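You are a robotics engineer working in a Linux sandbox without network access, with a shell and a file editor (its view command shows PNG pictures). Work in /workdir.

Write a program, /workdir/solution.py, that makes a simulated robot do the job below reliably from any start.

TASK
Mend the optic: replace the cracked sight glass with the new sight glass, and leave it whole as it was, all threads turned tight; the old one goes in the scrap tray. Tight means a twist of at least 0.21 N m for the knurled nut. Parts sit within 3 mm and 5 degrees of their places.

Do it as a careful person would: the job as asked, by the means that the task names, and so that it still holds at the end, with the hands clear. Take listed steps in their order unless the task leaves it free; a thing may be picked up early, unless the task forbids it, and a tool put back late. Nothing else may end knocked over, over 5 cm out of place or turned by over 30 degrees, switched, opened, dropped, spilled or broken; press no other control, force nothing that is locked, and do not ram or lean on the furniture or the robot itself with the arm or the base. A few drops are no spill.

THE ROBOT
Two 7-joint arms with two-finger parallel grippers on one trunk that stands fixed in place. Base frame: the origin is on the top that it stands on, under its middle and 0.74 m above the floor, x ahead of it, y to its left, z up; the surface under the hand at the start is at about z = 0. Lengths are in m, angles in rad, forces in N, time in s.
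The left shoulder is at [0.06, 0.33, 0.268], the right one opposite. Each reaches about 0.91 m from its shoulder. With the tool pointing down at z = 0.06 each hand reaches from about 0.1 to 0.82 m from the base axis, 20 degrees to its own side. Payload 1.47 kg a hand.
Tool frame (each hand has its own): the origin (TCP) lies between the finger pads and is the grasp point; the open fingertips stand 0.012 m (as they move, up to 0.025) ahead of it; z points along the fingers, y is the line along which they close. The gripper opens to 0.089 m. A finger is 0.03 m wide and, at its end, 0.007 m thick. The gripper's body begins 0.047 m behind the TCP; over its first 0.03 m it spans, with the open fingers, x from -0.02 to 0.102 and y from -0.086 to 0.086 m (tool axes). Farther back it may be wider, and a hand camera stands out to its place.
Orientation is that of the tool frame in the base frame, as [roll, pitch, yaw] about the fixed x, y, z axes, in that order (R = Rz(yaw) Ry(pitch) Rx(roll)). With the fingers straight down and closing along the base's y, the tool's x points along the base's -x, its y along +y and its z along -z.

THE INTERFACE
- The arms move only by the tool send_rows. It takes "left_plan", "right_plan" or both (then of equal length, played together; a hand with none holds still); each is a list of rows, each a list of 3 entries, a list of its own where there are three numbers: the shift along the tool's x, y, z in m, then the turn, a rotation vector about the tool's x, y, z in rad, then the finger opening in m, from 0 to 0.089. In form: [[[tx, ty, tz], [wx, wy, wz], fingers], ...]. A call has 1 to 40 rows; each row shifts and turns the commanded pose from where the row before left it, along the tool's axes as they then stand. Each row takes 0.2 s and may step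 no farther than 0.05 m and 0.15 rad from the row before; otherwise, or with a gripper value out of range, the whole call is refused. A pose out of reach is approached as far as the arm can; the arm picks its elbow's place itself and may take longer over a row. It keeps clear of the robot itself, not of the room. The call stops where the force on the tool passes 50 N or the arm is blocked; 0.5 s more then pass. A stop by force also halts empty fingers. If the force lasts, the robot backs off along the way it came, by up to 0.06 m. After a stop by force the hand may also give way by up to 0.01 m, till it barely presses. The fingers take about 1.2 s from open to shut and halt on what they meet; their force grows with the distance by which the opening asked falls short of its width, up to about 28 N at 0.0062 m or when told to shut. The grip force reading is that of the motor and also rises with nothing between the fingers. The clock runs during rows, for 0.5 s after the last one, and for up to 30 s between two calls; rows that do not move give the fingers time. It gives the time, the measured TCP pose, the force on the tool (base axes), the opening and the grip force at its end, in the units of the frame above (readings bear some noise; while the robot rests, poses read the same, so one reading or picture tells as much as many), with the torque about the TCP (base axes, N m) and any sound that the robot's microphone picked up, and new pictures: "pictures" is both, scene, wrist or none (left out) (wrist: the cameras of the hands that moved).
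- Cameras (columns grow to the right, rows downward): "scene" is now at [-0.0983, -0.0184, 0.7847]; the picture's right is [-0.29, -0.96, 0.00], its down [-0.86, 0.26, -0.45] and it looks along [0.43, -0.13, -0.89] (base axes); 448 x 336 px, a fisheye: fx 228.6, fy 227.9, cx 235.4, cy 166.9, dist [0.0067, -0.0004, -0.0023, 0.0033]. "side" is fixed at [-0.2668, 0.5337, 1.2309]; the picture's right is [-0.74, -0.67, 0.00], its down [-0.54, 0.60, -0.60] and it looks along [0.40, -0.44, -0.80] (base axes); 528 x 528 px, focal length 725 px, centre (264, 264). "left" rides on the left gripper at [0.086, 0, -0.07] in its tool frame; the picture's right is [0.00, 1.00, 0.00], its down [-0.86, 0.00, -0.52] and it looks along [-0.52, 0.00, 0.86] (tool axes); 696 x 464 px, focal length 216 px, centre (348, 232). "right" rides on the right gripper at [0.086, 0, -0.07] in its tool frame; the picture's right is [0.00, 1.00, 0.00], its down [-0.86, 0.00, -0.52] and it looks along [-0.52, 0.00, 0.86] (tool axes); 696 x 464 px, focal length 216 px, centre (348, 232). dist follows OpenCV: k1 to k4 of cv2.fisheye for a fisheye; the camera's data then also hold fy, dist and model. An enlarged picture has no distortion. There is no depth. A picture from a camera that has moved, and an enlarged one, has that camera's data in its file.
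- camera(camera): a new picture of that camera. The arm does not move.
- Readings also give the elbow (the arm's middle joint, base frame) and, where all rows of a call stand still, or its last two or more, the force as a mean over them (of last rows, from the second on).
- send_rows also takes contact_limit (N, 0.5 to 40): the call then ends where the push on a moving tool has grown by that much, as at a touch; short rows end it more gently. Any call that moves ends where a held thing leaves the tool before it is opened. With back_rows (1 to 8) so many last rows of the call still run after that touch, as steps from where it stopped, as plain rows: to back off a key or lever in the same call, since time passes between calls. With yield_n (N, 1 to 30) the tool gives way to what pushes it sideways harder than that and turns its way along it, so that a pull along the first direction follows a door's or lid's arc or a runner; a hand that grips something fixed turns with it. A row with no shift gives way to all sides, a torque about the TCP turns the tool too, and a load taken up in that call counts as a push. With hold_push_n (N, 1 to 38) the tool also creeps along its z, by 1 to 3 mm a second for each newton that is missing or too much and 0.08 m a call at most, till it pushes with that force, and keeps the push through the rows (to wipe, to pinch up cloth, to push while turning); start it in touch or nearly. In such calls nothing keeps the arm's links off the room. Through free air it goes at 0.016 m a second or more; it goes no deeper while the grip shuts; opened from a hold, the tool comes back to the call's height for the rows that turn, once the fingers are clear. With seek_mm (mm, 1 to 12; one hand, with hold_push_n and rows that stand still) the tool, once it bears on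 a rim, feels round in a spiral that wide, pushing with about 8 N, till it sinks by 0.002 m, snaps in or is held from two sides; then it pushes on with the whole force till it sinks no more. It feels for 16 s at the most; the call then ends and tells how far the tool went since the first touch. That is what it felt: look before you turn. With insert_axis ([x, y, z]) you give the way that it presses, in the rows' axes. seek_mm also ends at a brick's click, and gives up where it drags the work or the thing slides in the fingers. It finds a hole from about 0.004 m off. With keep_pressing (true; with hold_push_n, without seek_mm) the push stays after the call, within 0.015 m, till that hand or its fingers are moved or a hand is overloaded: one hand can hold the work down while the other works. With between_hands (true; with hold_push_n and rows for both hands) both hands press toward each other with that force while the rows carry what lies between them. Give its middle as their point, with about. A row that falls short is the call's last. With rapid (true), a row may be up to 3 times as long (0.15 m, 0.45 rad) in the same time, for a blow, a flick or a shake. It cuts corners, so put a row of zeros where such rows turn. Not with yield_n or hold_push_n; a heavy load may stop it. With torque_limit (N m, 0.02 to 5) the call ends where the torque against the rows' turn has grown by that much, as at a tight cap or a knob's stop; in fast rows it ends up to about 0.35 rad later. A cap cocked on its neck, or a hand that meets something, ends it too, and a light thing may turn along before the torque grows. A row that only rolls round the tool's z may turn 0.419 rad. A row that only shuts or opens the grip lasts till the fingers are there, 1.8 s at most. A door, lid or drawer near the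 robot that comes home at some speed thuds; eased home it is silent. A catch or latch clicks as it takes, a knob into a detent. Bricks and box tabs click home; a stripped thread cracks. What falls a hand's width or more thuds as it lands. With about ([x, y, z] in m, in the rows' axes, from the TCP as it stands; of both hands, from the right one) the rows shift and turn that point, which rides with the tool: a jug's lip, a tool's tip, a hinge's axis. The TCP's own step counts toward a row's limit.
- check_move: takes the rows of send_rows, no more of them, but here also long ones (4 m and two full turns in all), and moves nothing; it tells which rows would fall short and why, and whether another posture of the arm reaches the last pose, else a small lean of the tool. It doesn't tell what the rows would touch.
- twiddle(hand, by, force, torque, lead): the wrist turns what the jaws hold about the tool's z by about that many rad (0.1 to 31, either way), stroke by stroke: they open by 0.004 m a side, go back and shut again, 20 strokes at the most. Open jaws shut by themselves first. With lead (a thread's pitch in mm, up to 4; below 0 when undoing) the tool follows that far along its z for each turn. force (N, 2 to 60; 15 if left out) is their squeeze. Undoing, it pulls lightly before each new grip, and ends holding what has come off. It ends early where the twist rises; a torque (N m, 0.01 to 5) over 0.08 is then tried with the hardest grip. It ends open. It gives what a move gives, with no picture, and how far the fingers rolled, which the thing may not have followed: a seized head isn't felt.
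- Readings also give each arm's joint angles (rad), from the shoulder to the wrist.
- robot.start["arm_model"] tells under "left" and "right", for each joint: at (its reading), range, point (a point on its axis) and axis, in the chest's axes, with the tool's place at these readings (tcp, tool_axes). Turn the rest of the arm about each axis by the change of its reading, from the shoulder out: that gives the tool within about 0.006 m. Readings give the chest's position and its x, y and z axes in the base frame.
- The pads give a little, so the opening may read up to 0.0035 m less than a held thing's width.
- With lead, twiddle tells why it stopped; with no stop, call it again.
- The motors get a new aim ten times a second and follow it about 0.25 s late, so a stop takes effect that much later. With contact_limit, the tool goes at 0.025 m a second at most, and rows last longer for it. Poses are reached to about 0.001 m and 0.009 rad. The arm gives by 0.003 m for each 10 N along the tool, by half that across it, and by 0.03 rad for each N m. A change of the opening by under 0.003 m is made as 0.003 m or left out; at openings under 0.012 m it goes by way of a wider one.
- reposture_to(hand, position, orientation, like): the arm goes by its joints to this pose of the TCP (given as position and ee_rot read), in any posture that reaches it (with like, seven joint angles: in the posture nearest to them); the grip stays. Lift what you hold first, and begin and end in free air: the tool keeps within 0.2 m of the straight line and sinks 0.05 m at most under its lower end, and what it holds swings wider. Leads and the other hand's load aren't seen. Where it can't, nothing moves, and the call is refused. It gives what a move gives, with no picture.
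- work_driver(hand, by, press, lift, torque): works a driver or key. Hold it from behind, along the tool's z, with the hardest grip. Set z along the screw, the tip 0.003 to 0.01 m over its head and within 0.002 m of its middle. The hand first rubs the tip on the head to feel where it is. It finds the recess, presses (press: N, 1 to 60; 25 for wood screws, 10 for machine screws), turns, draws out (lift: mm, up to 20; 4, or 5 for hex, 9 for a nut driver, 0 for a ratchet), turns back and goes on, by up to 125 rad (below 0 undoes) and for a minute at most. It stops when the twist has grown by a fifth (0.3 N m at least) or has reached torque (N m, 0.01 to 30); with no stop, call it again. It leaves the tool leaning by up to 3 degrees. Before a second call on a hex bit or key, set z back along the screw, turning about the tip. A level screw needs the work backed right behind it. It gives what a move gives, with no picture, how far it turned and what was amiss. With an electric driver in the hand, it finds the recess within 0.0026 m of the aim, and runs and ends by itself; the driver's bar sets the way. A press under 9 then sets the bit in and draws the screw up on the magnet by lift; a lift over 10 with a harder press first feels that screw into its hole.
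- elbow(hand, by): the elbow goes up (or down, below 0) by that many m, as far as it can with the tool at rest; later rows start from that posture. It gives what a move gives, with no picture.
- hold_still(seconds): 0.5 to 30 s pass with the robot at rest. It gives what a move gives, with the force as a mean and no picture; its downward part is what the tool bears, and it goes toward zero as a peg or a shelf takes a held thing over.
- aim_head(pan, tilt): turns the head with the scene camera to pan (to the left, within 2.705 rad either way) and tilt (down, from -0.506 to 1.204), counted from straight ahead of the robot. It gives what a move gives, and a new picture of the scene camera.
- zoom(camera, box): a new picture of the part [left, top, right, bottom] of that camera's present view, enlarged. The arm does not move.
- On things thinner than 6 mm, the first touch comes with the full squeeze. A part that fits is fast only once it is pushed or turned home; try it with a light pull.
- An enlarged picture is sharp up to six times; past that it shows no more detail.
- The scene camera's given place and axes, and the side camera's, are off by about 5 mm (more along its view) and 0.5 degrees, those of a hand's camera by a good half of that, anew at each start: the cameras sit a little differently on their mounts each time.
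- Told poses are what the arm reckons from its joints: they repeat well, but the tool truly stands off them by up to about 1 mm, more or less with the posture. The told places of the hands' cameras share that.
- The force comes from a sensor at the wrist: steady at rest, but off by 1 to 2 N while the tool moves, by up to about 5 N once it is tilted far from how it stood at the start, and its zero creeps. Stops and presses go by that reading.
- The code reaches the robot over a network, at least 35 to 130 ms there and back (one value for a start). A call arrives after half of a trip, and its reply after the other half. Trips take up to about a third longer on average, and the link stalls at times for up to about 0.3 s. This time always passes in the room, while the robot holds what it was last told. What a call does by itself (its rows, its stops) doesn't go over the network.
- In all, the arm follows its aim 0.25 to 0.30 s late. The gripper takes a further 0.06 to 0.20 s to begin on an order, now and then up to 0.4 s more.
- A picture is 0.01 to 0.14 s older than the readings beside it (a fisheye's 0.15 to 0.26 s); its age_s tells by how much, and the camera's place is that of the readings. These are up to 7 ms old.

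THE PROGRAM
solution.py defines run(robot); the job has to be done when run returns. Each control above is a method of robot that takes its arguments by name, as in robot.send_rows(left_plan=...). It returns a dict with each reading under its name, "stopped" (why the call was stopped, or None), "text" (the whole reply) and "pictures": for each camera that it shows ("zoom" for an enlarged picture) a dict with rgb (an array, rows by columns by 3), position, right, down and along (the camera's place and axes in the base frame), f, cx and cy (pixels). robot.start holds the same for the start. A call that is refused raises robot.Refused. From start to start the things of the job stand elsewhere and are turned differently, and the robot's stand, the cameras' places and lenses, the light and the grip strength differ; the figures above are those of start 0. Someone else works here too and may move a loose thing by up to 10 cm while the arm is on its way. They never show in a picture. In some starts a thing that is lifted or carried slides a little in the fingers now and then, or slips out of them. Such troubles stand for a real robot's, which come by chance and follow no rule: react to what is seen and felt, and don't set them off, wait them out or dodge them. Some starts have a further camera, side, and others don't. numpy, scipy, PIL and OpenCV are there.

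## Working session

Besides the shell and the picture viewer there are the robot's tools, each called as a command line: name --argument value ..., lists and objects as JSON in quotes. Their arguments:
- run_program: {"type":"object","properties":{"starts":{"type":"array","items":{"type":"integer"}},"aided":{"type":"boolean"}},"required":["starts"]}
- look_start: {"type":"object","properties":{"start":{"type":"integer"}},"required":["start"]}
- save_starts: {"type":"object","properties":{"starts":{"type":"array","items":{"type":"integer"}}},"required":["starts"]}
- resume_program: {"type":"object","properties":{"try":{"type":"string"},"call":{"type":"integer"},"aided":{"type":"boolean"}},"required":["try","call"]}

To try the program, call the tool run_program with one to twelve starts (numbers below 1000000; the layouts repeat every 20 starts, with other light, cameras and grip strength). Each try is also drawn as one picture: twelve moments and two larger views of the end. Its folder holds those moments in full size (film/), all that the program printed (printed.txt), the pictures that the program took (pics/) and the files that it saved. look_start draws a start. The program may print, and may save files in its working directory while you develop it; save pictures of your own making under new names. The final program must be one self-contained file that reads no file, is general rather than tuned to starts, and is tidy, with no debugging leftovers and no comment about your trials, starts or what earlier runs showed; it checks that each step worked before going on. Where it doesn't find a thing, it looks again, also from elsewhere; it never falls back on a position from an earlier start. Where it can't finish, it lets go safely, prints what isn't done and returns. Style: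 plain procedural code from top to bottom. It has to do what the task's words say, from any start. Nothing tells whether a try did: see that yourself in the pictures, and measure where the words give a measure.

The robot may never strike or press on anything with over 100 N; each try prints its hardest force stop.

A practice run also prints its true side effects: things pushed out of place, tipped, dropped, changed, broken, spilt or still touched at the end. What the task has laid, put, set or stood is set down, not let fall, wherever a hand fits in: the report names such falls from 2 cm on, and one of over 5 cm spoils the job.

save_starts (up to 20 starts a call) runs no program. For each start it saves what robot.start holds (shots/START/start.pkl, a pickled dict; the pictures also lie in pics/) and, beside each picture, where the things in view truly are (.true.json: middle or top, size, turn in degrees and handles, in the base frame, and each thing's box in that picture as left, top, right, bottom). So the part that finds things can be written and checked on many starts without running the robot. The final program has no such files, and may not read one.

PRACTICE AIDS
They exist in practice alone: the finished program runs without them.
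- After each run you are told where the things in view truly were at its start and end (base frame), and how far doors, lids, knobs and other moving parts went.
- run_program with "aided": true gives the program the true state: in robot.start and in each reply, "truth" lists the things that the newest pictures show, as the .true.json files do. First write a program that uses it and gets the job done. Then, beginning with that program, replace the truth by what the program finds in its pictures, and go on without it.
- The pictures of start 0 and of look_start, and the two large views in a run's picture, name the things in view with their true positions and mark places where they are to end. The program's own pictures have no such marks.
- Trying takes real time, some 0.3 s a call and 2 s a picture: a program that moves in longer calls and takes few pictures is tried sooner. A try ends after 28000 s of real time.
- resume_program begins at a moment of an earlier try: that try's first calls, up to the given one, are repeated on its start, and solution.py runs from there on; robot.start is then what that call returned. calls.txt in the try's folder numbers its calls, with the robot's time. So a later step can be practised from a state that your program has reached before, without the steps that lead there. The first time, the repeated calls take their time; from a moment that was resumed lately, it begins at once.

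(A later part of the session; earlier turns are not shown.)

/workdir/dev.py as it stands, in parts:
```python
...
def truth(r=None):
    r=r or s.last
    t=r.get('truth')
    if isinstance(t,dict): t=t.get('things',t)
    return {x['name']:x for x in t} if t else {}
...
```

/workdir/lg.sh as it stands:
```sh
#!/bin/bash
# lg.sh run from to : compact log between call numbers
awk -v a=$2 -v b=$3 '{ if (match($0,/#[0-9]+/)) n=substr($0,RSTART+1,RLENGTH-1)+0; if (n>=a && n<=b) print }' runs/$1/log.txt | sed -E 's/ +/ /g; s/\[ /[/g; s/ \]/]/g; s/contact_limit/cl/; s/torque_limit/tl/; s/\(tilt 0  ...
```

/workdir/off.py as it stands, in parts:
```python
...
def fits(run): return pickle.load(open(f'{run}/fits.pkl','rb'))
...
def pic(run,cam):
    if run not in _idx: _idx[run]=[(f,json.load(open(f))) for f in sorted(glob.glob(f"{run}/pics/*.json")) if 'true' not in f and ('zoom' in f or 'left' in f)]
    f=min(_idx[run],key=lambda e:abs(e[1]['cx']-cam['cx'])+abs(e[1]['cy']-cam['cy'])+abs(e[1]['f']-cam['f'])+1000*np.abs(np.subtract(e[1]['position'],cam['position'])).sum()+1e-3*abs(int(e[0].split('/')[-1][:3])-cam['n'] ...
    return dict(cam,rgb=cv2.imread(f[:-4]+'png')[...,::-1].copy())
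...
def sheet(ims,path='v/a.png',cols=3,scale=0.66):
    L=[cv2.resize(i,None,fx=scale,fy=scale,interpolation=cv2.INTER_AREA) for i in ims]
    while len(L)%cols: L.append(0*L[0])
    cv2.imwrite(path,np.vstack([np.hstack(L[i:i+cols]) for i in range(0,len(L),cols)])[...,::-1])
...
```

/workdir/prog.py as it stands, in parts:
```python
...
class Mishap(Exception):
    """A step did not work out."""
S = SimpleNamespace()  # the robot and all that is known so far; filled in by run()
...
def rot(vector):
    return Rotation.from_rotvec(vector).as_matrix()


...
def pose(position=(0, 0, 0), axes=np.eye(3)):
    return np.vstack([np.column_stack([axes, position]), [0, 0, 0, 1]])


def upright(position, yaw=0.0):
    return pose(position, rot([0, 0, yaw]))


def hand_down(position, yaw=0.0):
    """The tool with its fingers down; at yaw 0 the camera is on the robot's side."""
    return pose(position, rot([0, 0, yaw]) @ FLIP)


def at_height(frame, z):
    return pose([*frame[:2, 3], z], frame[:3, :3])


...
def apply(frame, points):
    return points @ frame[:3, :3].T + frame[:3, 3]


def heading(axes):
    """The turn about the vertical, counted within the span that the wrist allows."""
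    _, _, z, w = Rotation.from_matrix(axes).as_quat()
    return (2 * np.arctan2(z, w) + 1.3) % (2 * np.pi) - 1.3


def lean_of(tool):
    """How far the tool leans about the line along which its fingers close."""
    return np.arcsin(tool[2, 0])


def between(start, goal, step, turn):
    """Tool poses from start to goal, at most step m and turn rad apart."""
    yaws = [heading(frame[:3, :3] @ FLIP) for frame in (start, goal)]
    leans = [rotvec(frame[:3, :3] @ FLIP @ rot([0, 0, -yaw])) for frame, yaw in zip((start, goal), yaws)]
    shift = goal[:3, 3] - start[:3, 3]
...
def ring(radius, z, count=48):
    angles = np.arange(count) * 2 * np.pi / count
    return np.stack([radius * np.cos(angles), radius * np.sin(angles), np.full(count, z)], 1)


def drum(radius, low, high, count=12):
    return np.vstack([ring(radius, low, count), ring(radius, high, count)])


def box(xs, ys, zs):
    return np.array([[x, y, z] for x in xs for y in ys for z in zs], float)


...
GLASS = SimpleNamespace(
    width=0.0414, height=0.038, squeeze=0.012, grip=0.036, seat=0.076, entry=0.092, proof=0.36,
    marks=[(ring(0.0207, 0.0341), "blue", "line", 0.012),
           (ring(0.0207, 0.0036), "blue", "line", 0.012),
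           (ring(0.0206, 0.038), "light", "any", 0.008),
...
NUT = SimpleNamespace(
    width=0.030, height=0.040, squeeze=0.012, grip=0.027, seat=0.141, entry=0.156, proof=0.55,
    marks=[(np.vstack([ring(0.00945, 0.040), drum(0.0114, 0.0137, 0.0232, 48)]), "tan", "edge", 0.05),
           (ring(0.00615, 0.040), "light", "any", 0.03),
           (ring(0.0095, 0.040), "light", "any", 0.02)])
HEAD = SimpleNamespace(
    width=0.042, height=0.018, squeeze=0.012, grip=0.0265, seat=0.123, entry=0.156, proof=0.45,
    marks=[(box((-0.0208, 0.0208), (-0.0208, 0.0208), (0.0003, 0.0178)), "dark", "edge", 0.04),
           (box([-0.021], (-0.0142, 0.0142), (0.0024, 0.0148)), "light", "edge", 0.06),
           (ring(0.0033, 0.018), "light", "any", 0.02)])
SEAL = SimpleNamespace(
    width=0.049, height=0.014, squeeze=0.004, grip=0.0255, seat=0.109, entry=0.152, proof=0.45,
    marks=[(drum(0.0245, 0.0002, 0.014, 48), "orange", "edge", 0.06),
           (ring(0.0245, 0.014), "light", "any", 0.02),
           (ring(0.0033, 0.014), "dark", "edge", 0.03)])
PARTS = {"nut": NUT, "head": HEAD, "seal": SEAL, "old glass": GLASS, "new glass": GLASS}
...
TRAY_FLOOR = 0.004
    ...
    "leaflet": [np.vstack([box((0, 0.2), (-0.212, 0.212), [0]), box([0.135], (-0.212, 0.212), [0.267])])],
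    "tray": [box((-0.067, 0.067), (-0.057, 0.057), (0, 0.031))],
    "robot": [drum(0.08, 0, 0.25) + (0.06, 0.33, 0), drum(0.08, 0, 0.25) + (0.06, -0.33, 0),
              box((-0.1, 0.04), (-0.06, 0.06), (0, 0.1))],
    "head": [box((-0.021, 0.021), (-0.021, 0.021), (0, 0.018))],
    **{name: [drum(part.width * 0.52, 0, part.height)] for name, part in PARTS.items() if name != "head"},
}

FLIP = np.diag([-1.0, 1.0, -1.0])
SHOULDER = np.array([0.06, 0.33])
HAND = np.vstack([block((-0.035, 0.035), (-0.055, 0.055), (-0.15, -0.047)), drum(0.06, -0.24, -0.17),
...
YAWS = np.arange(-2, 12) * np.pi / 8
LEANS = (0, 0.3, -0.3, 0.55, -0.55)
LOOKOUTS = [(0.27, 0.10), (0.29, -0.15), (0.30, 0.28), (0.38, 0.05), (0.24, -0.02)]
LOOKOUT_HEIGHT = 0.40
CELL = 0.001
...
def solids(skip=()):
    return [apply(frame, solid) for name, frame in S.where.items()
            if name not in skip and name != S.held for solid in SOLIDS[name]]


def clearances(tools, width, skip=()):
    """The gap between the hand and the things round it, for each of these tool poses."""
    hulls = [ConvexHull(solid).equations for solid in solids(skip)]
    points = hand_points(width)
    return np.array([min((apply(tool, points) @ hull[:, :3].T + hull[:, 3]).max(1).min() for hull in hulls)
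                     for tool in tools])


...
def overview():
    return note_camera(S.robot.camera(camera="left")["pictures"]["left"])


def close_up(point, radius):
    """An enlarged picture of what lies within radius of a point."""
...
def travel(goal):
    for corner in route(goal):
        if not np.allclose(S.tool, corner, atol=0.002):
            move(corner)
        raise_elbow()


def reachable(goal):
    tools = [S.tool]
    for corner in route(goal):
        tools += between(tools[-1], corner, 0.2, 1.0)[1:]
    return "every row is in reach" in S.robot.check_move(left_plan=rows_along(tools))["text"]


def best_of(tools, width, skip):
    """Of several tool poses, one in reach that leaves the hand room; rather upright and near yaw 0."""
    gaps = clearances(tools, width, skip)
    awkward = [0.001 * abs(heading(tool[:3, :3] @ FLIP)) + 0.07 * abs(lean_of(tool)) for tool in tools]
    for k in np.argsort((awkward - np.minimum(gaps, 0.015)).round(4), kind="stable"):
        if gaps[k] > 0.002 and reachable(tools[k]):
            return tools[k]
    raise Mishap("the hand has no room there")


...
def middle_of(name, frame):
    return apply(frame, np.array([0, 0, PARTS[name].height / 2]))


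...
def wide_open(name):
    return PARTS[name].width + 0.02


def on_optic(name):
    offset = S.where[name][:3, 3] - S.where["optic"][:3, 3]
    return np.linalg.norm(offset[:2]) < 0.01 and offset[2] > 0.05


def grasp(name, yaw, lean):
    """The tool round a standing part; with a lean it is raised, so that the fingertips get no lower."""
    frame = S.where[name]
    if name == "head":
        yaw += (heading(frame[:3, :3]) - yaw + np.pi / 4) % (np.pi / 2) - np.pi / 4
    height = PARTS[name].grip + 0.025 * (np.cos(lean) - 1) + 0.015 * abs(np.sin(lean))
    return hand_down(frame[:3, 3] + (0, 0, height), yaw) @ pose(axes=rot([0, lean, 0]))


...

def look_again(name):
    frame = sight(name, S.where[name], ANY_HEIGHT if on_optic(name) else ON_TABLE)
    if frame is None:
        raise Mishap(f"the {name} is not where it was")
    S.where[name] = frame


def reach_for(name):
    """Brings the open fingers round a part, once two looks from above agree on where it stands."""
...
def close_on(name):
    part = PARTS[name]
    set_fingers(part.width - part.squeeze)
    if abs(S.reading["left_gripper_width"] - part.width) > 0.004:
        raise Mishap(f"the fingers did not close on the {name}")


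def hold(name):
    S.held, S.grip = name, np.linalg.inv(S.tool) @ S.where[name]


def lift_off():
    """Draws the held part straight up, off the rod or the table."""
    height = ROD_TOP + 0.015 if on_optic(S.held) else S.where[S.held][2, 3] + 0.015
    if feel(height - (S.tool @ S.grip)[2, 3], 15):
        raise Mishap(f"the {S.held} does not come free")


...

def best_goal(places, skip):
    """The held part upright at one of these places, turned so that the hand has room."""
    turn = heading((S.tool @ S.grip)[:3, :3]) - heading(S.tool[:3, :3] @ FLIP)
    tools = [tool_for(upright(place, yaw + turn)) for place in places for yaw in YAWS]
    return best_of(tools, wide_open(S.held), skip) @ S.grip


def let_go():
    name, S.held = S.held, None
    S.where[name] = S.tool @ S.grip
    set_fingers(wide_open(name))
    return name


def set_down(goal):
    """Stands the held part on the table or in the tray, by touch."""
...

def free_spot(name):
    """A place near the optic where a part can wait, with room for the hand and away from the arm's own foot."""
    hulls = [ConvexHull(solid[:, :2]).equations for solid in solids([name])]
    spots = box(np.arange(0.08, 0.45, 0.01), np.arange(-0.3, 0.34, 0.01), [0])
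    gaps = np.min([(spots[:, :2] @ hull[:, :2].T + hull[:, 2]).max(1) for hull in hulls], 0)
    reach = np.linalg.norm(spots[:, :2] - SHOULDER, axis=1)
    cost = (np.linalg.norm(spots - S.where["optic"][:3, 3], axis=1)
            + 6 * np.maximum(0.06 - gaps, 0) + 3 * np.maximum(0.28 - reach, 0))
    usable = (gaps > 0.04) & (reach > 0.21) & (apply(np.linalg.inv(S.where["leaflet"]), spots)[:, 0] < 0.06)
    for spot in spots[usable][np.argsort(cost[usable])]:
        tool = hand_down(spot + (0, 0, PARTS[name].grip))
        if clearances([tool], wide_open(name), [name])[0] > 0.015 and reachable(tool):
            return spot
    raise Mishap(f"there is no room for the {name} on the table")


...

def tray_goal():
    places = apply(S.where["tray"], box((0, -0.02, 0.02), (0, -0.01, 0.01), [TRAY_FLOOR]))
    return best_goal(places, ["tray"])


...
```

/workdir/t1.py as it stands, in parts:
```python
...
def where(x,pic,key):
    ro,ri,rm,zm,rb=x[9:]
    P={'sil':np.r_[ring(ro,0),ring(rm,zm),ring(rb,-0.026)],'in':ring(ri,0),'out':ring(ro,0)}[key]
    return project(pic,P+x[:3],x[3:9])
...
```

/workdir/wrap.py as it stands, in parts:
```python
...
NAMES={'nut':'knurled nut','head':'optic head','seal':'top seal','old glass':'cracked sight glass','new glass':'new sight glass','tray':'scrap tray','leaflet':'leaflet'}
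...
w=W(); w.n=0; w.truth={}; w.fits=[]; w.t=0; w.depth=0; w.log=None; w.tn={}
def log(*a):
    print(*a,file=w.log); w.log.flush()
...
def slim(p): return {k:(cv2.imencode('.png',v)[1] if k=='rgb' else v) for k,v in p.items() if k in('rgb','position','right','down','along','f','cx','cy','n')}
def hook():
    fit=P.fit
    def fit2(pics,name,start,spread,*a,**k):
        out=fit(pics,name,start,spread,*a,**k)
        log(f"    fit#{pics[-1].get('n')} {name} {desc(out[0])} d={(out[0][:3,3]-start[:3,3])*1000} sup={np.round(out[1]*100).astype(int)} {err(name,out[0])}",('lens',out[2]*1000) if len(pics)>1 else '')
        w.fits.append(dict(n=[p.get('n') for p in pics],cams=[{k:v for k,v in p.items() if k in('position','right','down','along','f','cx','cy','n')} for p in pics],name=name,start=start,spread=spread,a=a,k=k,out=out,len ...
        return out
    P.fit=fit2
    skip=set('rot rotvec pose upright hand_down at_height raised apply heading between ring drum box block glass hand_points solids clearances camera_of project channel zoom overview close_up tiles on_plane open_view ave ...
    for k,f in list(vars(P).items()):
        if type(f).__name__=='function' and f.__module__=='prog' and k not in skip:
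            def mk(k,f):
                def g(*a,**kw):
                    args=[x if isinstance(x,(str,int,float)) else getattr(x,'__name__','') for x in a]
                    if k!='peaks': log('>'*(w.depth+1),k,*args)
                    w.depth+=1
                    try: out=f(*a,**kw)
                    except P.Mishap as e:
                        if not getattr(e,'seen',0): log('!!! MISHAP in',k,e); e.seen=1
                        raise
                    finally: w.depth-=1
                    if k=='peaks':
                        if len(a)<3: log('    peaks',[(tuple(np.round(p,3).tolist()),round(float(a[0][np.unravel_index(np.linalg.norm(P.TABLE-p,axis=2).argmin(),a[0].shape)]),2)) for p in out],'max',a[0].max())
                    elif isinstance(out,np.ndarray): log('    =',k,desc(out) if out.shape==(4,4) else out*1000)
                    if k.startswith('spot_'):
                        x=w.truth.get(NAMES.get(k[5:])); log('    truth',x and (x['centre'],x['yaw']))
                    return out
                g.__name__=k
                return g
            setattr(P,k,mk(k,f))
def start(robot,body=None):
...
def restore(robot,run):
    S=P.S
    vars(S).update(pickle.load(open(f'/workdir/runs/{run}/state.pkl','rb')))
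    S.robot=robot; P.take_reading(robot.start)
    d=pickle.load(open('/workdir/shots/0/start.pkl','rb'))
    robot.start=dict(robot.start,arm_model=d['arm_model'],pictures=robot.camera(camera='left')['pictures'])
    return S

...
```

run_program --starts '[80]' --aided true

```text
start 80: the program ran to its end; ended at 38 s after 173 calls; force stops 0; side effects: none; picture: runs/022_start80/film.png
truly, at the start (base frame, m): new sight glass middle [0.255, -0.089, 0.019], turned 91.0 degrees; top seal middle [0.305, 0.07, 0.116], turned -90.0 degrees; optic head middle [0.305, 0.07, 0.132], turned -90.0 degrees; knurled nut middle [0.305, 0.07, 0.16], turned -90.0 degrees; cork middle [0.305, 0.07, 0.168], turned -90.0 degrees; cracked sight glass middle [0.305, 0.07, 0.095], turned -90.0 degrees; optic scrap top [0.28, -0.231, 0.004], turned 153.0 degrees; leaflet middle [0.484, 0.187, 0.133], turned -83.0 degrees; scrap tray middle [0.28, -0.231, 0.015], turned 153.0 degrees
truly, at the end (base frame, m): new sight glass middle [0.255, -0.089, 0.019], turned 91.0 degrees; top seal middle [0.305, 0.07, 0.116], turned -90.0 degrees; optic head middle [0.305, 0.07, 0.132], turned -90.0 degrees; knurled nut middle [0.305, 0.07, 0.16], turned -90.0 degrees; cork middle [0.305, 0.07, 0.168], turned -90.0 degrees; cracked sight glass middle [0.305, 0.07, 0.095], turned -90.0 degrees; optic scrap top [0.28, -0.231, 0.004], turned 153.0 degrees; leaflet middle [0.484, 0.187, 0.133], turned -83.0 degrees; scrap tray middle [0.28, -0.231, 0.015], turned 153.0 degrees
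1.05 0.15 0.0 +++++.+
1.05 0.15 -0.15 ++++.+.
1.05 0.28 0.05 +++++++
1.05 0.28 -0.1 .+++++.
1.05 0.28 -0.25 ..+++..
1.05 0.4 0.25 +++++++
1.05 0.4 0.05 +++++++
1.05 0.4 -0.12 ..+++++
0.75 0.15 0.0 +++++.+
0.75 0.15 -0.15 ++++++.
0.75 0.28 0.05 +++++++
0.75 0.28 -0.1 +++++++
0.75 0.28 -0.25 ..+++..
0.75 0.4 0.25 +++++++
0.75 0.4 0.05 +++++++
0.75 0.4 -0.12 .++++++
-0.6 0.15 0.0 +.+++++
-0.6 0.15 -0.15 ++..+++
-0.6 0.28 0.05 +++++++
-0.6 0.28 -0.1 +++++++
-0.6 0.28 -0.25 ++...++
-0.6 0.4 0.25 +++++++
-0.6 0.4 0.05 +++++++
-0.6 0.4 -0.12 +++..++
calls 173 t 11.6
```

```bash
cd /workdir && cp prog.py prog_v2.py && python3 - <<'E'
import off,cv2
ims=[]
run='runs/021_start81'
for F in off.fits(run):
    if F['n'][-1] in (168,209,218,241,249,314):
        p=off.pic(run,F['cams'][0]); ims.append(p['rgb'])
off.sheet(ims,'v/a.png',3,0.7)
E
```

```text
(no output)
```

View /workdir/v/a.png

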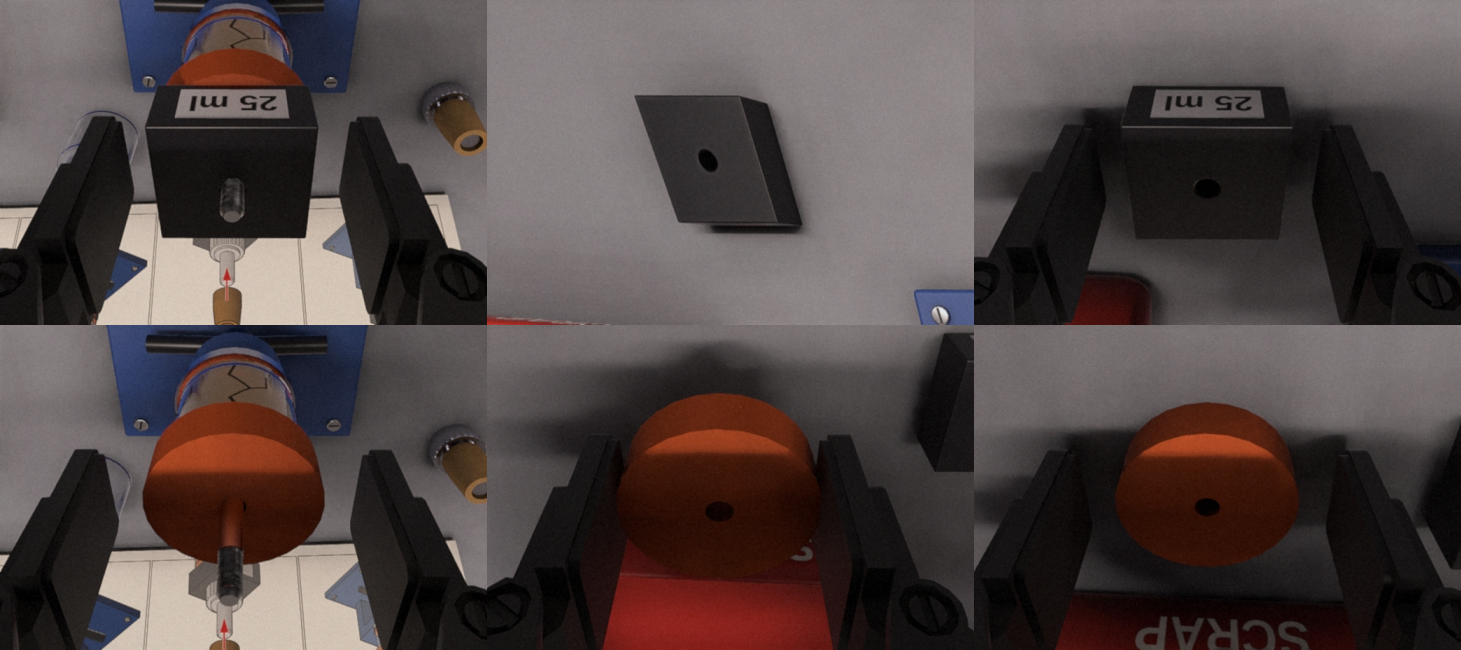

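```bash
cd /workdir && python3 - <<'E'
import re
s=open('prog.py').read()
def rep(a,b,cnt=1):
    global s
    assert s.count(a)>=1,a
    assert cnt!=1 or s.count(a)==1,('multi',a)
    s=s.replace(a,b)
rep('''def hand_down(position, yaw=0.0):
    """The tool with its fingers down; at yaw 0 the camera is on the robot's side."""
    return pose(position, rot([0, 0, yaw]) @ FLIP)
''','''def hand_down(position, yaw=0.0, lean=0.0):
    """The tool with its fingers down; at yaw 0 the camera is on the robot's side, and a lean raises it."""
    return pose(position, rot([0, 0, yaw]) @ FLIP @ rot([0, lean, 0]))
''')
rep('''def lean_of(tool):
    """How far the tool leans about the line along which its fingers close."""
    return np.arcsin(tool[2, 0])
''','''def lean_of(tool):
    """How far the tool leans about the line along which its fingers close."""
    return np.arcsin(tool[2, 0])


def righting_lean(grip):
    """The lean of the tool at which a part, so gripped, is upright."""
    return np.arctan2(grip[0, 2], -grip[2, 2])
''')
rep('''    "tray": [box((-0.067, 0.067), (-0.057, 0.057), (0, 0.031))],''',
'''    "tray": [box((-0.067, 0.067), (-0.057, 0.057), (0, TRAY_FLOOR)),
             *(box((side * 0.056, side * 0.067), (-0.057, 0.057), (0, 0.031)) for side in (-1, 1)),
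             *(box((-0.067, 0.067), (side * 0.046, side * 0.057), (0, 0.031)) for side in (-1, 1))],''')
rep('''    "head": [box((-0.021, 0.021), (-0.021, 0.021), (0, 0.018))],
    **{name: [drum(part.width * 0.52, 0, part.height)] for name, part in PARTS.items() if name != "head"},
''','''    **{name: [part.shape] for name, part in PARTS.items()},
''')
rep('''entry=0.092, proof=0.36,
''','''entry=0.092, proof=0.36,
    shape=drum(0.0207, 0, 0.038),
''')
rep('''seat=0.141, entry=0.156, proof=0.55,
''','''seat=0.141, entry=0.156, proof=0.55,
    shape=np.vstack([drum(0.015, 0, 0.012), ring(0.0095, 0.040, 12)]),
''')
rep('''seat=0.123, entry=0.156, proof=0.45,
''','''seat=0.123, entry=0.156, proof=0.45,
    shape=box((-0.021, 0.021), (-0.021, 0.021), (0, 0.018)),
''')
rep('''entry=0.152, proof=0.45,
''','''entry=0.152, proof=0.45,
    shape=drum(0.0245, 0, 0.014),
''')
rep("def drum(radius, low, high, count=12):","def drum(radius, low, high, count=16):")
a=s.index('def grasp(name, yaw, lean):'); b=s.index('def look_again(name):')
s=s[:a]+'''def finger_reach(tool, way):
    """How far from a surface that faces this way the TCP stays when the fingertips just clear it."""
    return 0.015 * abs(tool[:3, 0] @ way) - 0.025 * tool[:3, 2] @ way + 0.002


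def grasp(name, yaw, lean):
    """The tool round a part. On a fallen one, the fingers also clear the side that it is to be set down on."""
    frame, part = S.where[name], PARTS[name]
    lying = abs(frame[2, 2]) < 0.9
    if lying or name == "head":
        (x, y), step = (frame[:2, 2], np.pi) if lying else (frame[:2, 0], np.pi / 2)
        yaw += (np.arctan2(y, x) - yaw + step / 2) % step - step / 2
    tool, points = hand_down(middle_of(name, frame), yaw, lean), apply(frame, part.shape)
    way = hand_down((0, 0, 0), yaw)[:3, 0]
    if frame[2, 2] >= 0.9:
        tool[:3, 3] -= 0.01 * np.sin(lean) * way
    else:
        way *= np.sign(way @ frame[:3, 2]) if lying else 1
        tool[:3, 3] += ((points @ way).min() + finger_reach(tool, way) - tool[:3, 3] @ way) * way
    return at_height(tool, max(0, points[:, 2].min()) + finger_reach(tool, UP) + part.grip - 0.027)


def best_grasp(name):
    """A grasp with room for the hand; on a fallen part, rather one in which the wrist can turn it upright."""
    snaps = name == "head" or abs(S.where[name][2, 2]) < 0.9
    tools = [grasp(name, yaw, lean) for lean in ([0] if on_optic(name) else LEANS)
             for yaw in (YAWS[::4] + 0.3 if snaps else YAWS)]
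    leans = np.array([righting_lean(np.linalg.inv(tool) @ S.where[name]) for tool in tools])
    costs = 0.07 * np.abs([lean_of(tool) for tool in tools]) + 0.14 * np.abs(leans - np.clip(leans, *LEAN_SPAN))
    return best_of(tools, wide_open(name), PARTS if on_optic(name) else [name], costs)


def centred_on(name):
    """The grasp nearest to how the tool stands now."""
    return grasp(name, heading(S.tool[:3, :3] @ FLIP), min(LEANS, key=lambda lean: abs(lean - lean_of(S.tool))))


'''+s[b:]
rep('''def best_of(tools, width, skip):
    """Of several tool poses, one in reach that leaves the hand room; rather upright and near yaw 0."""
    gaps = clearances(tools, width, skip)
    awkward = [0.001 * abs(heading(tool[:3, :3] @ FLIP)) + 0.07 * abs(lean_of(tool)) for tool in tools]
    for k in np.argsort((awkward - np.minimum(gaps, 0.015)).round(4), kind="stable"):
''','''def best_of(tools, width, skip, costs=0):
    """Of several tool poses, one in reach that leaves the hand room; rather a cheap one, near yaw 0."""
    gaps = clearances(tools, width, skip)
    costs = costs + 0.001 * np.abs([heading(tool[:3, :3] @ FLIP) for tool in tools]) - np.minimum(gaps, 0.015)
    for k in np.argsort(costs.round(4), kind="stable"):
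''')
rep('''LEANS = (0, 0.3, -0.3, 0.55, -0.55)
''','''LEANS = (0, 0.3, -0.3, 0.55, -0.55)
LEAN_SPAN = (-0.6, 1.05)  # leaning farther, the hand would meet the table
''')
rep('''FLIP = np.diag([-1.0, 1.0, -1.0])
''','''UP = np.array([0.0, 0.0, 1.0])
FLIP = np.diag([-1.0, 1.0, -1.0])
''')
a=s.index('def best_goal(places, skip):'); b=s.index('def let_go():')
s=s[:a]+'''def best_goal(places, skip):
    """The held part on one of these places, as upright as can be, and turned so that the hand has room."""
    lean, tools = np.clip(righting_lean(S.grip), *LEAN_SPAN), []
    for yaw in YAWS:
        frame = hand_down((0, 0, 0), yaw, lean) @ S.grip
        foot = np.r_[middle_of(S.held, frame)[:2], apply(frame, PARTS[S.held].shape)[:, 2].min()]
        tools += [hand_down(place - foot, yaw, lean) for place in places]
    return best_of(tools, wide_open(S.held), skip) @ S.grip


'''+s[b:]
a=s.index('def free_spot(name):'); b=s.index('def tray_goal():')
s=s[:a]+'''def free_spots(name):
    """Places near the optic where a part can wait, with room round it and away from the arm's own foot."""
    hulls = [ConvexHull(solid[:, :2]).equations for solid in solids([name])]
    spots = box(np.arange(0.08, 0.45, 0.01), np.arange(-0.3, 0.34, 0.01), [0])
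    gaps = np.min([(spots[:, :2] @ hull[:, :2].T + hull[:, 2]).max(1) for hull in hulls], 0)
    reach = np.linalg.norm(spots[:, :2] - SHOULDER, axis=1)
    cost = (np.linalg.norm(spots - S.where["optic"][:3, 3], axis=1)
            + 6 * np.maximum(0.06 - gaps, 0) + 3 * np.maximum(0.28 - reach, 0))
    usable = (gaps > 0.04) & (reach > 0.21) & (apply(np.linalg.inv(S.where["leaflet"]), spots)[:, 0] < 0.06)
    spots = spots[usable][np.argsort(cost[usable])]
    while len(spots):
        tool = hand_down(spots[0] + (0, 0, PARTS[name].grip))
        if clearances([tool], wide_open(name), [name])[0] > 0.015 and reachable(tool):
            yield spots[0]
            spots = spots[np.linalg.norm(spots - spots[0], axis=1) > 0.06]
        else:
            spots = spots[1:]


def put_aside():
    for spot in free_spots(S.held):
        try:
            goal = best_goal([spot], [])
        except Mishap:
            continue
        return set_down(goal)
    raise Mishap(f"there is no room for the {S.held} on the table")


'''+s[b:]
open('prog.py','w').write(s)
E
./lg.sh 021_start80 224 236 160 | head -30; grep -n "set_down" -A1 runs/021_start80/log.txt | head -3 | cut -c1-120; grep "= free_spot" runs/021_start80/log.txt
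```

```text
 #224 t=306 send2 p=[282.9 -230.2 75.9] yaw=-0.00 F=[0.8, -0.3, -0.3] Tz=-0.01 w=40.6 g=27.9 e=9 
 #225 t=308 send8 {'cl': 4} p=[283.8 -230.6 46.] yaw=-0.00 F=[0.6, -0.1, -0.1] Tz=-0.01 w=40.6 g=28.0 e=5 
 #226 t=310 send7 {'cl': 3} p=[283.7 -231.1 40.2] yaw=-0.00 F=[0.7, -0.4, 0.2] Tz=0.0 w=40.6 g=28.3 e=5 STOP stopped in row 7 (left hand): the force on the tool
>>>> let_go
 #227 t=311 send1 p=[283.7 -231.1 40.1] yaw=-0.00 F=[0.6, -0.2, -0.1] Tz=-0.01 w=60.8 e=5 
 #228 t=312 send3 p=[282.9 -230.9 90.] yaw=-0.00 F=[0.7, -0.2, -0.2] Tz=-0.01 w=60.8 e=6 
 #229 t=314 send5 p=[282.4 -230.6 199.9] yaw=-0.00 F=[0.7, -0.3, -0.1] Tz=0.0 w=60.8 e=7 
>>> look_at_tray
>>>> spot_tray 
 = spot_tray at=[283. -231. 0.] yaw=-27.0 lean=[0. -0.]
 truth ([0.28, -0.231, 0.015], 153.0)
 fit#231 old glass at=[283.2 -231. 4.] yaw=-0.0 d=[-0.4 0.1 0.] sup=[38 42 100 100] err=[-0.7 -0. -0.]  
> transfer new glass put_back
>> pick new glass
>>> reach_for new glass
 #232 t=316 send1 p=[282.6 -230.7 199.8] yaw=-0.00 F=[0.7, -0.2, -0.2] Tz=0.0 w=60.8 e=7 
>>>> best_grasp new glass
>>>>> best_of 0.061399999999999996 
 = best_of at=[255. -88.9 36.] yaw=0.0 lean=[0. 0.]
 = best_grasp at=[255. -88.9 36.] yaw=0.0 lean=[0. 0.]
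 #234 t=318 send6 p=[255.1 -89.1 199.6] yaw=0.39 F=[0.5, -0.3, -0.1] Tz=0.0 w=60.8 e=0 
 #235 t=319 send5 p=[254.3 -88.8 86.3] yaw=0.39 F=[0.7, -0.2, 0.1] Tz=0.0 w=60.8 e=-1 
 fit#236 new glass at=[255. -88.8 0.] yaw=0.0 d=[0. 0.1 0.] sup=[94 61 99 96] err=[0. 0.2 0.]  
208:>>> set_down 
209-  #150 t=209 send22  p=[ 179.8   69.6  194.2] yaw=0.00 lean=[-0.4  0.4] F=[0.4, 0.0, -0.6] Tz=0.0 w=29.4 g=27.9 e=-1
--
    = free_spot [ 180.   70.    0.]
    = free_spot [350. -60.   0.]
    = free_spot [ 320.  220.    0.]
```

```bash
cd /workdir && sed -i 's/ seat_of grasp raise_elbow/ seat_of grasp righting_lean finger_reach mark raise_elbow/' wrap.py && cat > solution.py <<'E'
import sys; sys.path.insert(0,'/workdir')
import wrap, numpy as np, pickle
P=wrap.P; S=P.S
data=[]
def recentre(name):
    P.overview()
    x=wrap.w.truth[wrap.NAMES[name]]
    f=S.where[name].copy(); f[:3,3]+=np.array(x['centre'])-P.middle_of(name,f); S.where[name]=f
    wrap.log('recentre',name,x['centre'],x['tilt'],x['yaw'])
def shoot(name,tag):
    for yaw,z in((0,0.1),(1.5,0.1),(3.1,0.1),(3.1,0.3)):
        P.travel(P.hand_down([*P.middle_of(name,S.where[name])[:2],z],yaw))
        p=P.close_up(P.middle_of(name,S.where[name]),0.045); data.append((name,tag,wrap.slim(p),S.where[name],wrap.w.truth[wrap.NAMES[name]]))
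def flip(name):
    P.reach_for(name); P.close_on(name); P.hold(name); P.lift_off(); P.put_aside(); recentre(name)
def body(robot):
    wrap.restore(robot,'021_start80'); S.opening=0.0608
    for n,p in(('nut',(.18,.07)),('head',(.35,-.06)),('seal',(.32,.22)),('new glass',(.255,-.089))): S.where[n]=P.upright([*p,0])
    P.look_again=lambda n:None; P.look_in_hand=lambda:None
    try:
      for n in('head','seal','new glass','nut'):
        h=P.PARTS[n].height
        S.where[n]=S.where[n]@P.pose([0,0,h],P.rot([np.pi,0,0]))
        flip(n); shoot(n,'lying')
        if n in('head','seal'): flip(n); shoot(n,'flipped')
    finally: pickle.dump((data,S.lens,S.white),open('data.pkl','wb'))
def run(robot): wrap.start(robot,body)
E
```

```text
(no output)
```

resume_program --try "021_start80" --call 232 --aided true

```text
start 80: the program ran to its end; ended at 717 s after 385 calls; force stops 0; side effects: optic cork is still touched; picture: runs/023_start80/film.png
truly, at the start (base frame, m): new sight glass middle [0.255, -0.089, 0.019], turned 91.0 degrees; top seal middle [0.305, 0.07, 0.116], turned -90.0 degrees; optic head middle [0.305, 0.07, 0.132], turned -90.0 degrees; knurled nut middle [0.305, 0.07, 0.16], turned -90.0 degrees; cork middle [0.305, 0.07, 0.168], turned -90.0 degrees; cracked sight glass middle [0.305, 0.07, 0.095], turned -90.0 degrees; optic scrap top [0.28, -0.231, 0.004], turned 153.0 degrees; leaflet middle [0.484, 0.187, 0.133], turned -83.0 degrees; scrap tray middle [0.28, -0.231, 0.015], turned 153.0 degrees
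truly, at the end (base frame, m): new sight glass middle [0.3, -0.06, 0.02], turned 67.0 degrees; top seal middle [0.274, 0.321, 0.007], turned -38.0 degrees; optic head middle [0.181, -0.029, 0.009], turned 135.0 degrees; knurled nut middle [0.185, 0.068, 0.028], turned -130.0 degrees; cork middle [0.185, 0.068, 0.036], turned -130.0 degrees; cracked sight glass middle [0.284, -0.231, 0.023], turned -90.0 degrees; optic scrap top [0.28, -0.231, 0.004], turned 153.0 degrees; leaflet middle [0.484, 0.187, 0.133], turned -83.0 degrees; scrap tray middle [0.28, -0.231, 0.015], turned 153.0 degrees
EXC Mishap('the nut slipped out of the fingers')
calls 385 t 716.8
```

```bash
cd /workdir && grep -E "recentre|best_grasp at|best_of at|MISHAP|STOP" runs/023_start80/log.txt | sed -E 's/ +/ /g' | cut -c1-150; tail -22 runs/023_start80/log.txt | head -8 | cut -c1-150; python3 - <<'E'
import pickle,cv2,off
d,l,w=pickle.load(open('runs/023_start80/data.pkl','rb'))
off.sheet([cv2.imdecode(x[2]['rgb'],1) for x in d],'v/a.png',4,0.5)
E
```

```text
 = best_of at=[343.1 -60. 30.7] yaw=0.0 lean=[29.9 -0. ]
 = best_grasp at=[343.1 -60. 30.7] yaw=0.0 lean=[29.9 -0. ]
!!! MISHAP in best_of the hand has no room there
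 = best_of at=[165. -45.1 27.4] yaw=225.0 lean=[ 35.1 35.1]
 #21 t=347 send7 {'contact_limit': 3} p=[164.7 -45.1 28.3] yaw=3.92 lean=[ 35.2 35.3] F=[1.3, -0.8, 0.6] Tz=0.22 w=41.9 g=27.6 e=-109 STOP stopped in 
recentre head [0.18, -0.03, 0.021] 90 135.0
 = best_of at=[185.2 -24.9 26.5] yaw=0.0 lean=[ 0. 0.]
 = best_grasp at=[185.2 -24.9 26.5] yaw=0.0 lean=[ 0. 0.]
!!! MISHAP in best_of the hand has no room there
 = best_of at=[179.4 -29.7 26.9] yaw=225.0 lean=[ 35.1 35.1]
 #57 t=399 send7 {'contact_limit': 3} p=[179.7 -30.3 27.3] yaw=3.93 lean=[ 35.1 35.3] F=[1.4, -0.7, 0.7] Tz=0.22 w=41.9 g=27.9 e=-41 STOP stopped in r
recentre head [0.181, -0.029, 0.009] 180 135.0
 = best_of at=[ 316.6 220. 29.7] yaw=0.0 lean=[ 29.9 0. ]
 = best_grasp at=[ 316.6 220. 29.7] yaw=0.0 lean=[ 29.9 0. ]
!!! MISHAP in best_of the hand has no room there
 = best_of at=[ 310.7 241.6 27.7] yaw=112.5 lean=[ 19. -45.9]
 #96 t=465 send7 {'contact_limit': 3} p=[ 311.4 241.3 28.8] yaw=1.96 lean=[ 19. -46.] F=[0.9, 0.0, 0.8] Tz=-0.07 w=48.0 g=10.3 e=255 STOP stopped in r
recentre seal [0.326, 0.221, 0.024] 90 22.0
 = best_of at=[ 326.5 219.8 28.8] yaw=112.2 lean=[ 6.4 -15.7]
 = best_grasp at=[ 326.5 219.8 28.8] yaw=112.2 lean=[ 6.4 -15.7]
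!!! MISHAP in best_of the hand has no room there
!!! MISHAP in best_of the hand has no room there
!!! MISHAP in best_of the hand has no room there
!!! MISHAP in best_of the hand has no room there
!!! MISHAP in best_of the hand has no room there
!!! MISHAP in best_of the hand has no room there
 = best_of at=[ 270.3 312.1 26.6] yaw=67.5 lean=[-19. -45.9]
 #316 t=611 send7 {'contact_limit': 3} p=[ 270.5 311.9 26.6] yaw=1.18 lean=[-19. -46.] F=[0.9, 0.3, 1.1] Tz=-0.06 w=46.4 g=6.6 e=195 STOP stopped in r
recentre seal [0.274, 0.321, 0.007] 180 -38.0
 = best_of at=[249.9 -83.9 40.2] yaw=-45.0 lean=[ 21.2 -21.2]
 = best_grasp at=[249.9 -83.9 40.2] yaw=-45.0 lean=[ 21.2 -21.2]
!!! MISHAP in best_of the hand has no room there
 = best_of at=[319.3 -68.6 27.8] yaw=-22.5 lean=[-45.9 19. ]
 #358 t=675 send7 {'contact_limit': 3} p=[319.4 -68.3 27.7] yaw=-0.39 lean=[-46.1 19.1] F=[1.2, -0.2, 0.4] Tz=0.04 w=39.7 g=27.1 e=69 STOP stopped in 
recentre new glass [0.3, -0.06, 0.02] 90 67.0
 = best_of at=[ 168.1 74.9 31.2] yaw=-22.5 lean=[ 27.7 -11.5]
 = best_grasp at=[ 168.1 74.9 31.2] yaw=-22.5 lean=[ 27.7 -11.5]
!!! MISHAP in lift_off the nut slipped out of the fingers
 P.reach_for(name); P.close_on(name); P.hold(name); P.lift_off(); P.put_aside(); recentre(name)
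  File "/workdir/wrap.py", line 91, in start
    (body or P.run)(r)
    ~~~~~~~~~~~~~~~^^^
  File "solution.py", line 24, in body
    flip(n); shoot(n,'lying')
    ~~~~^^^
  File "solution.py", line 15, in flip
    P.reach_for(name); P.close_on(name); P.hold(name); P.lift_off(); P.put_aside(); recentre(name)
```

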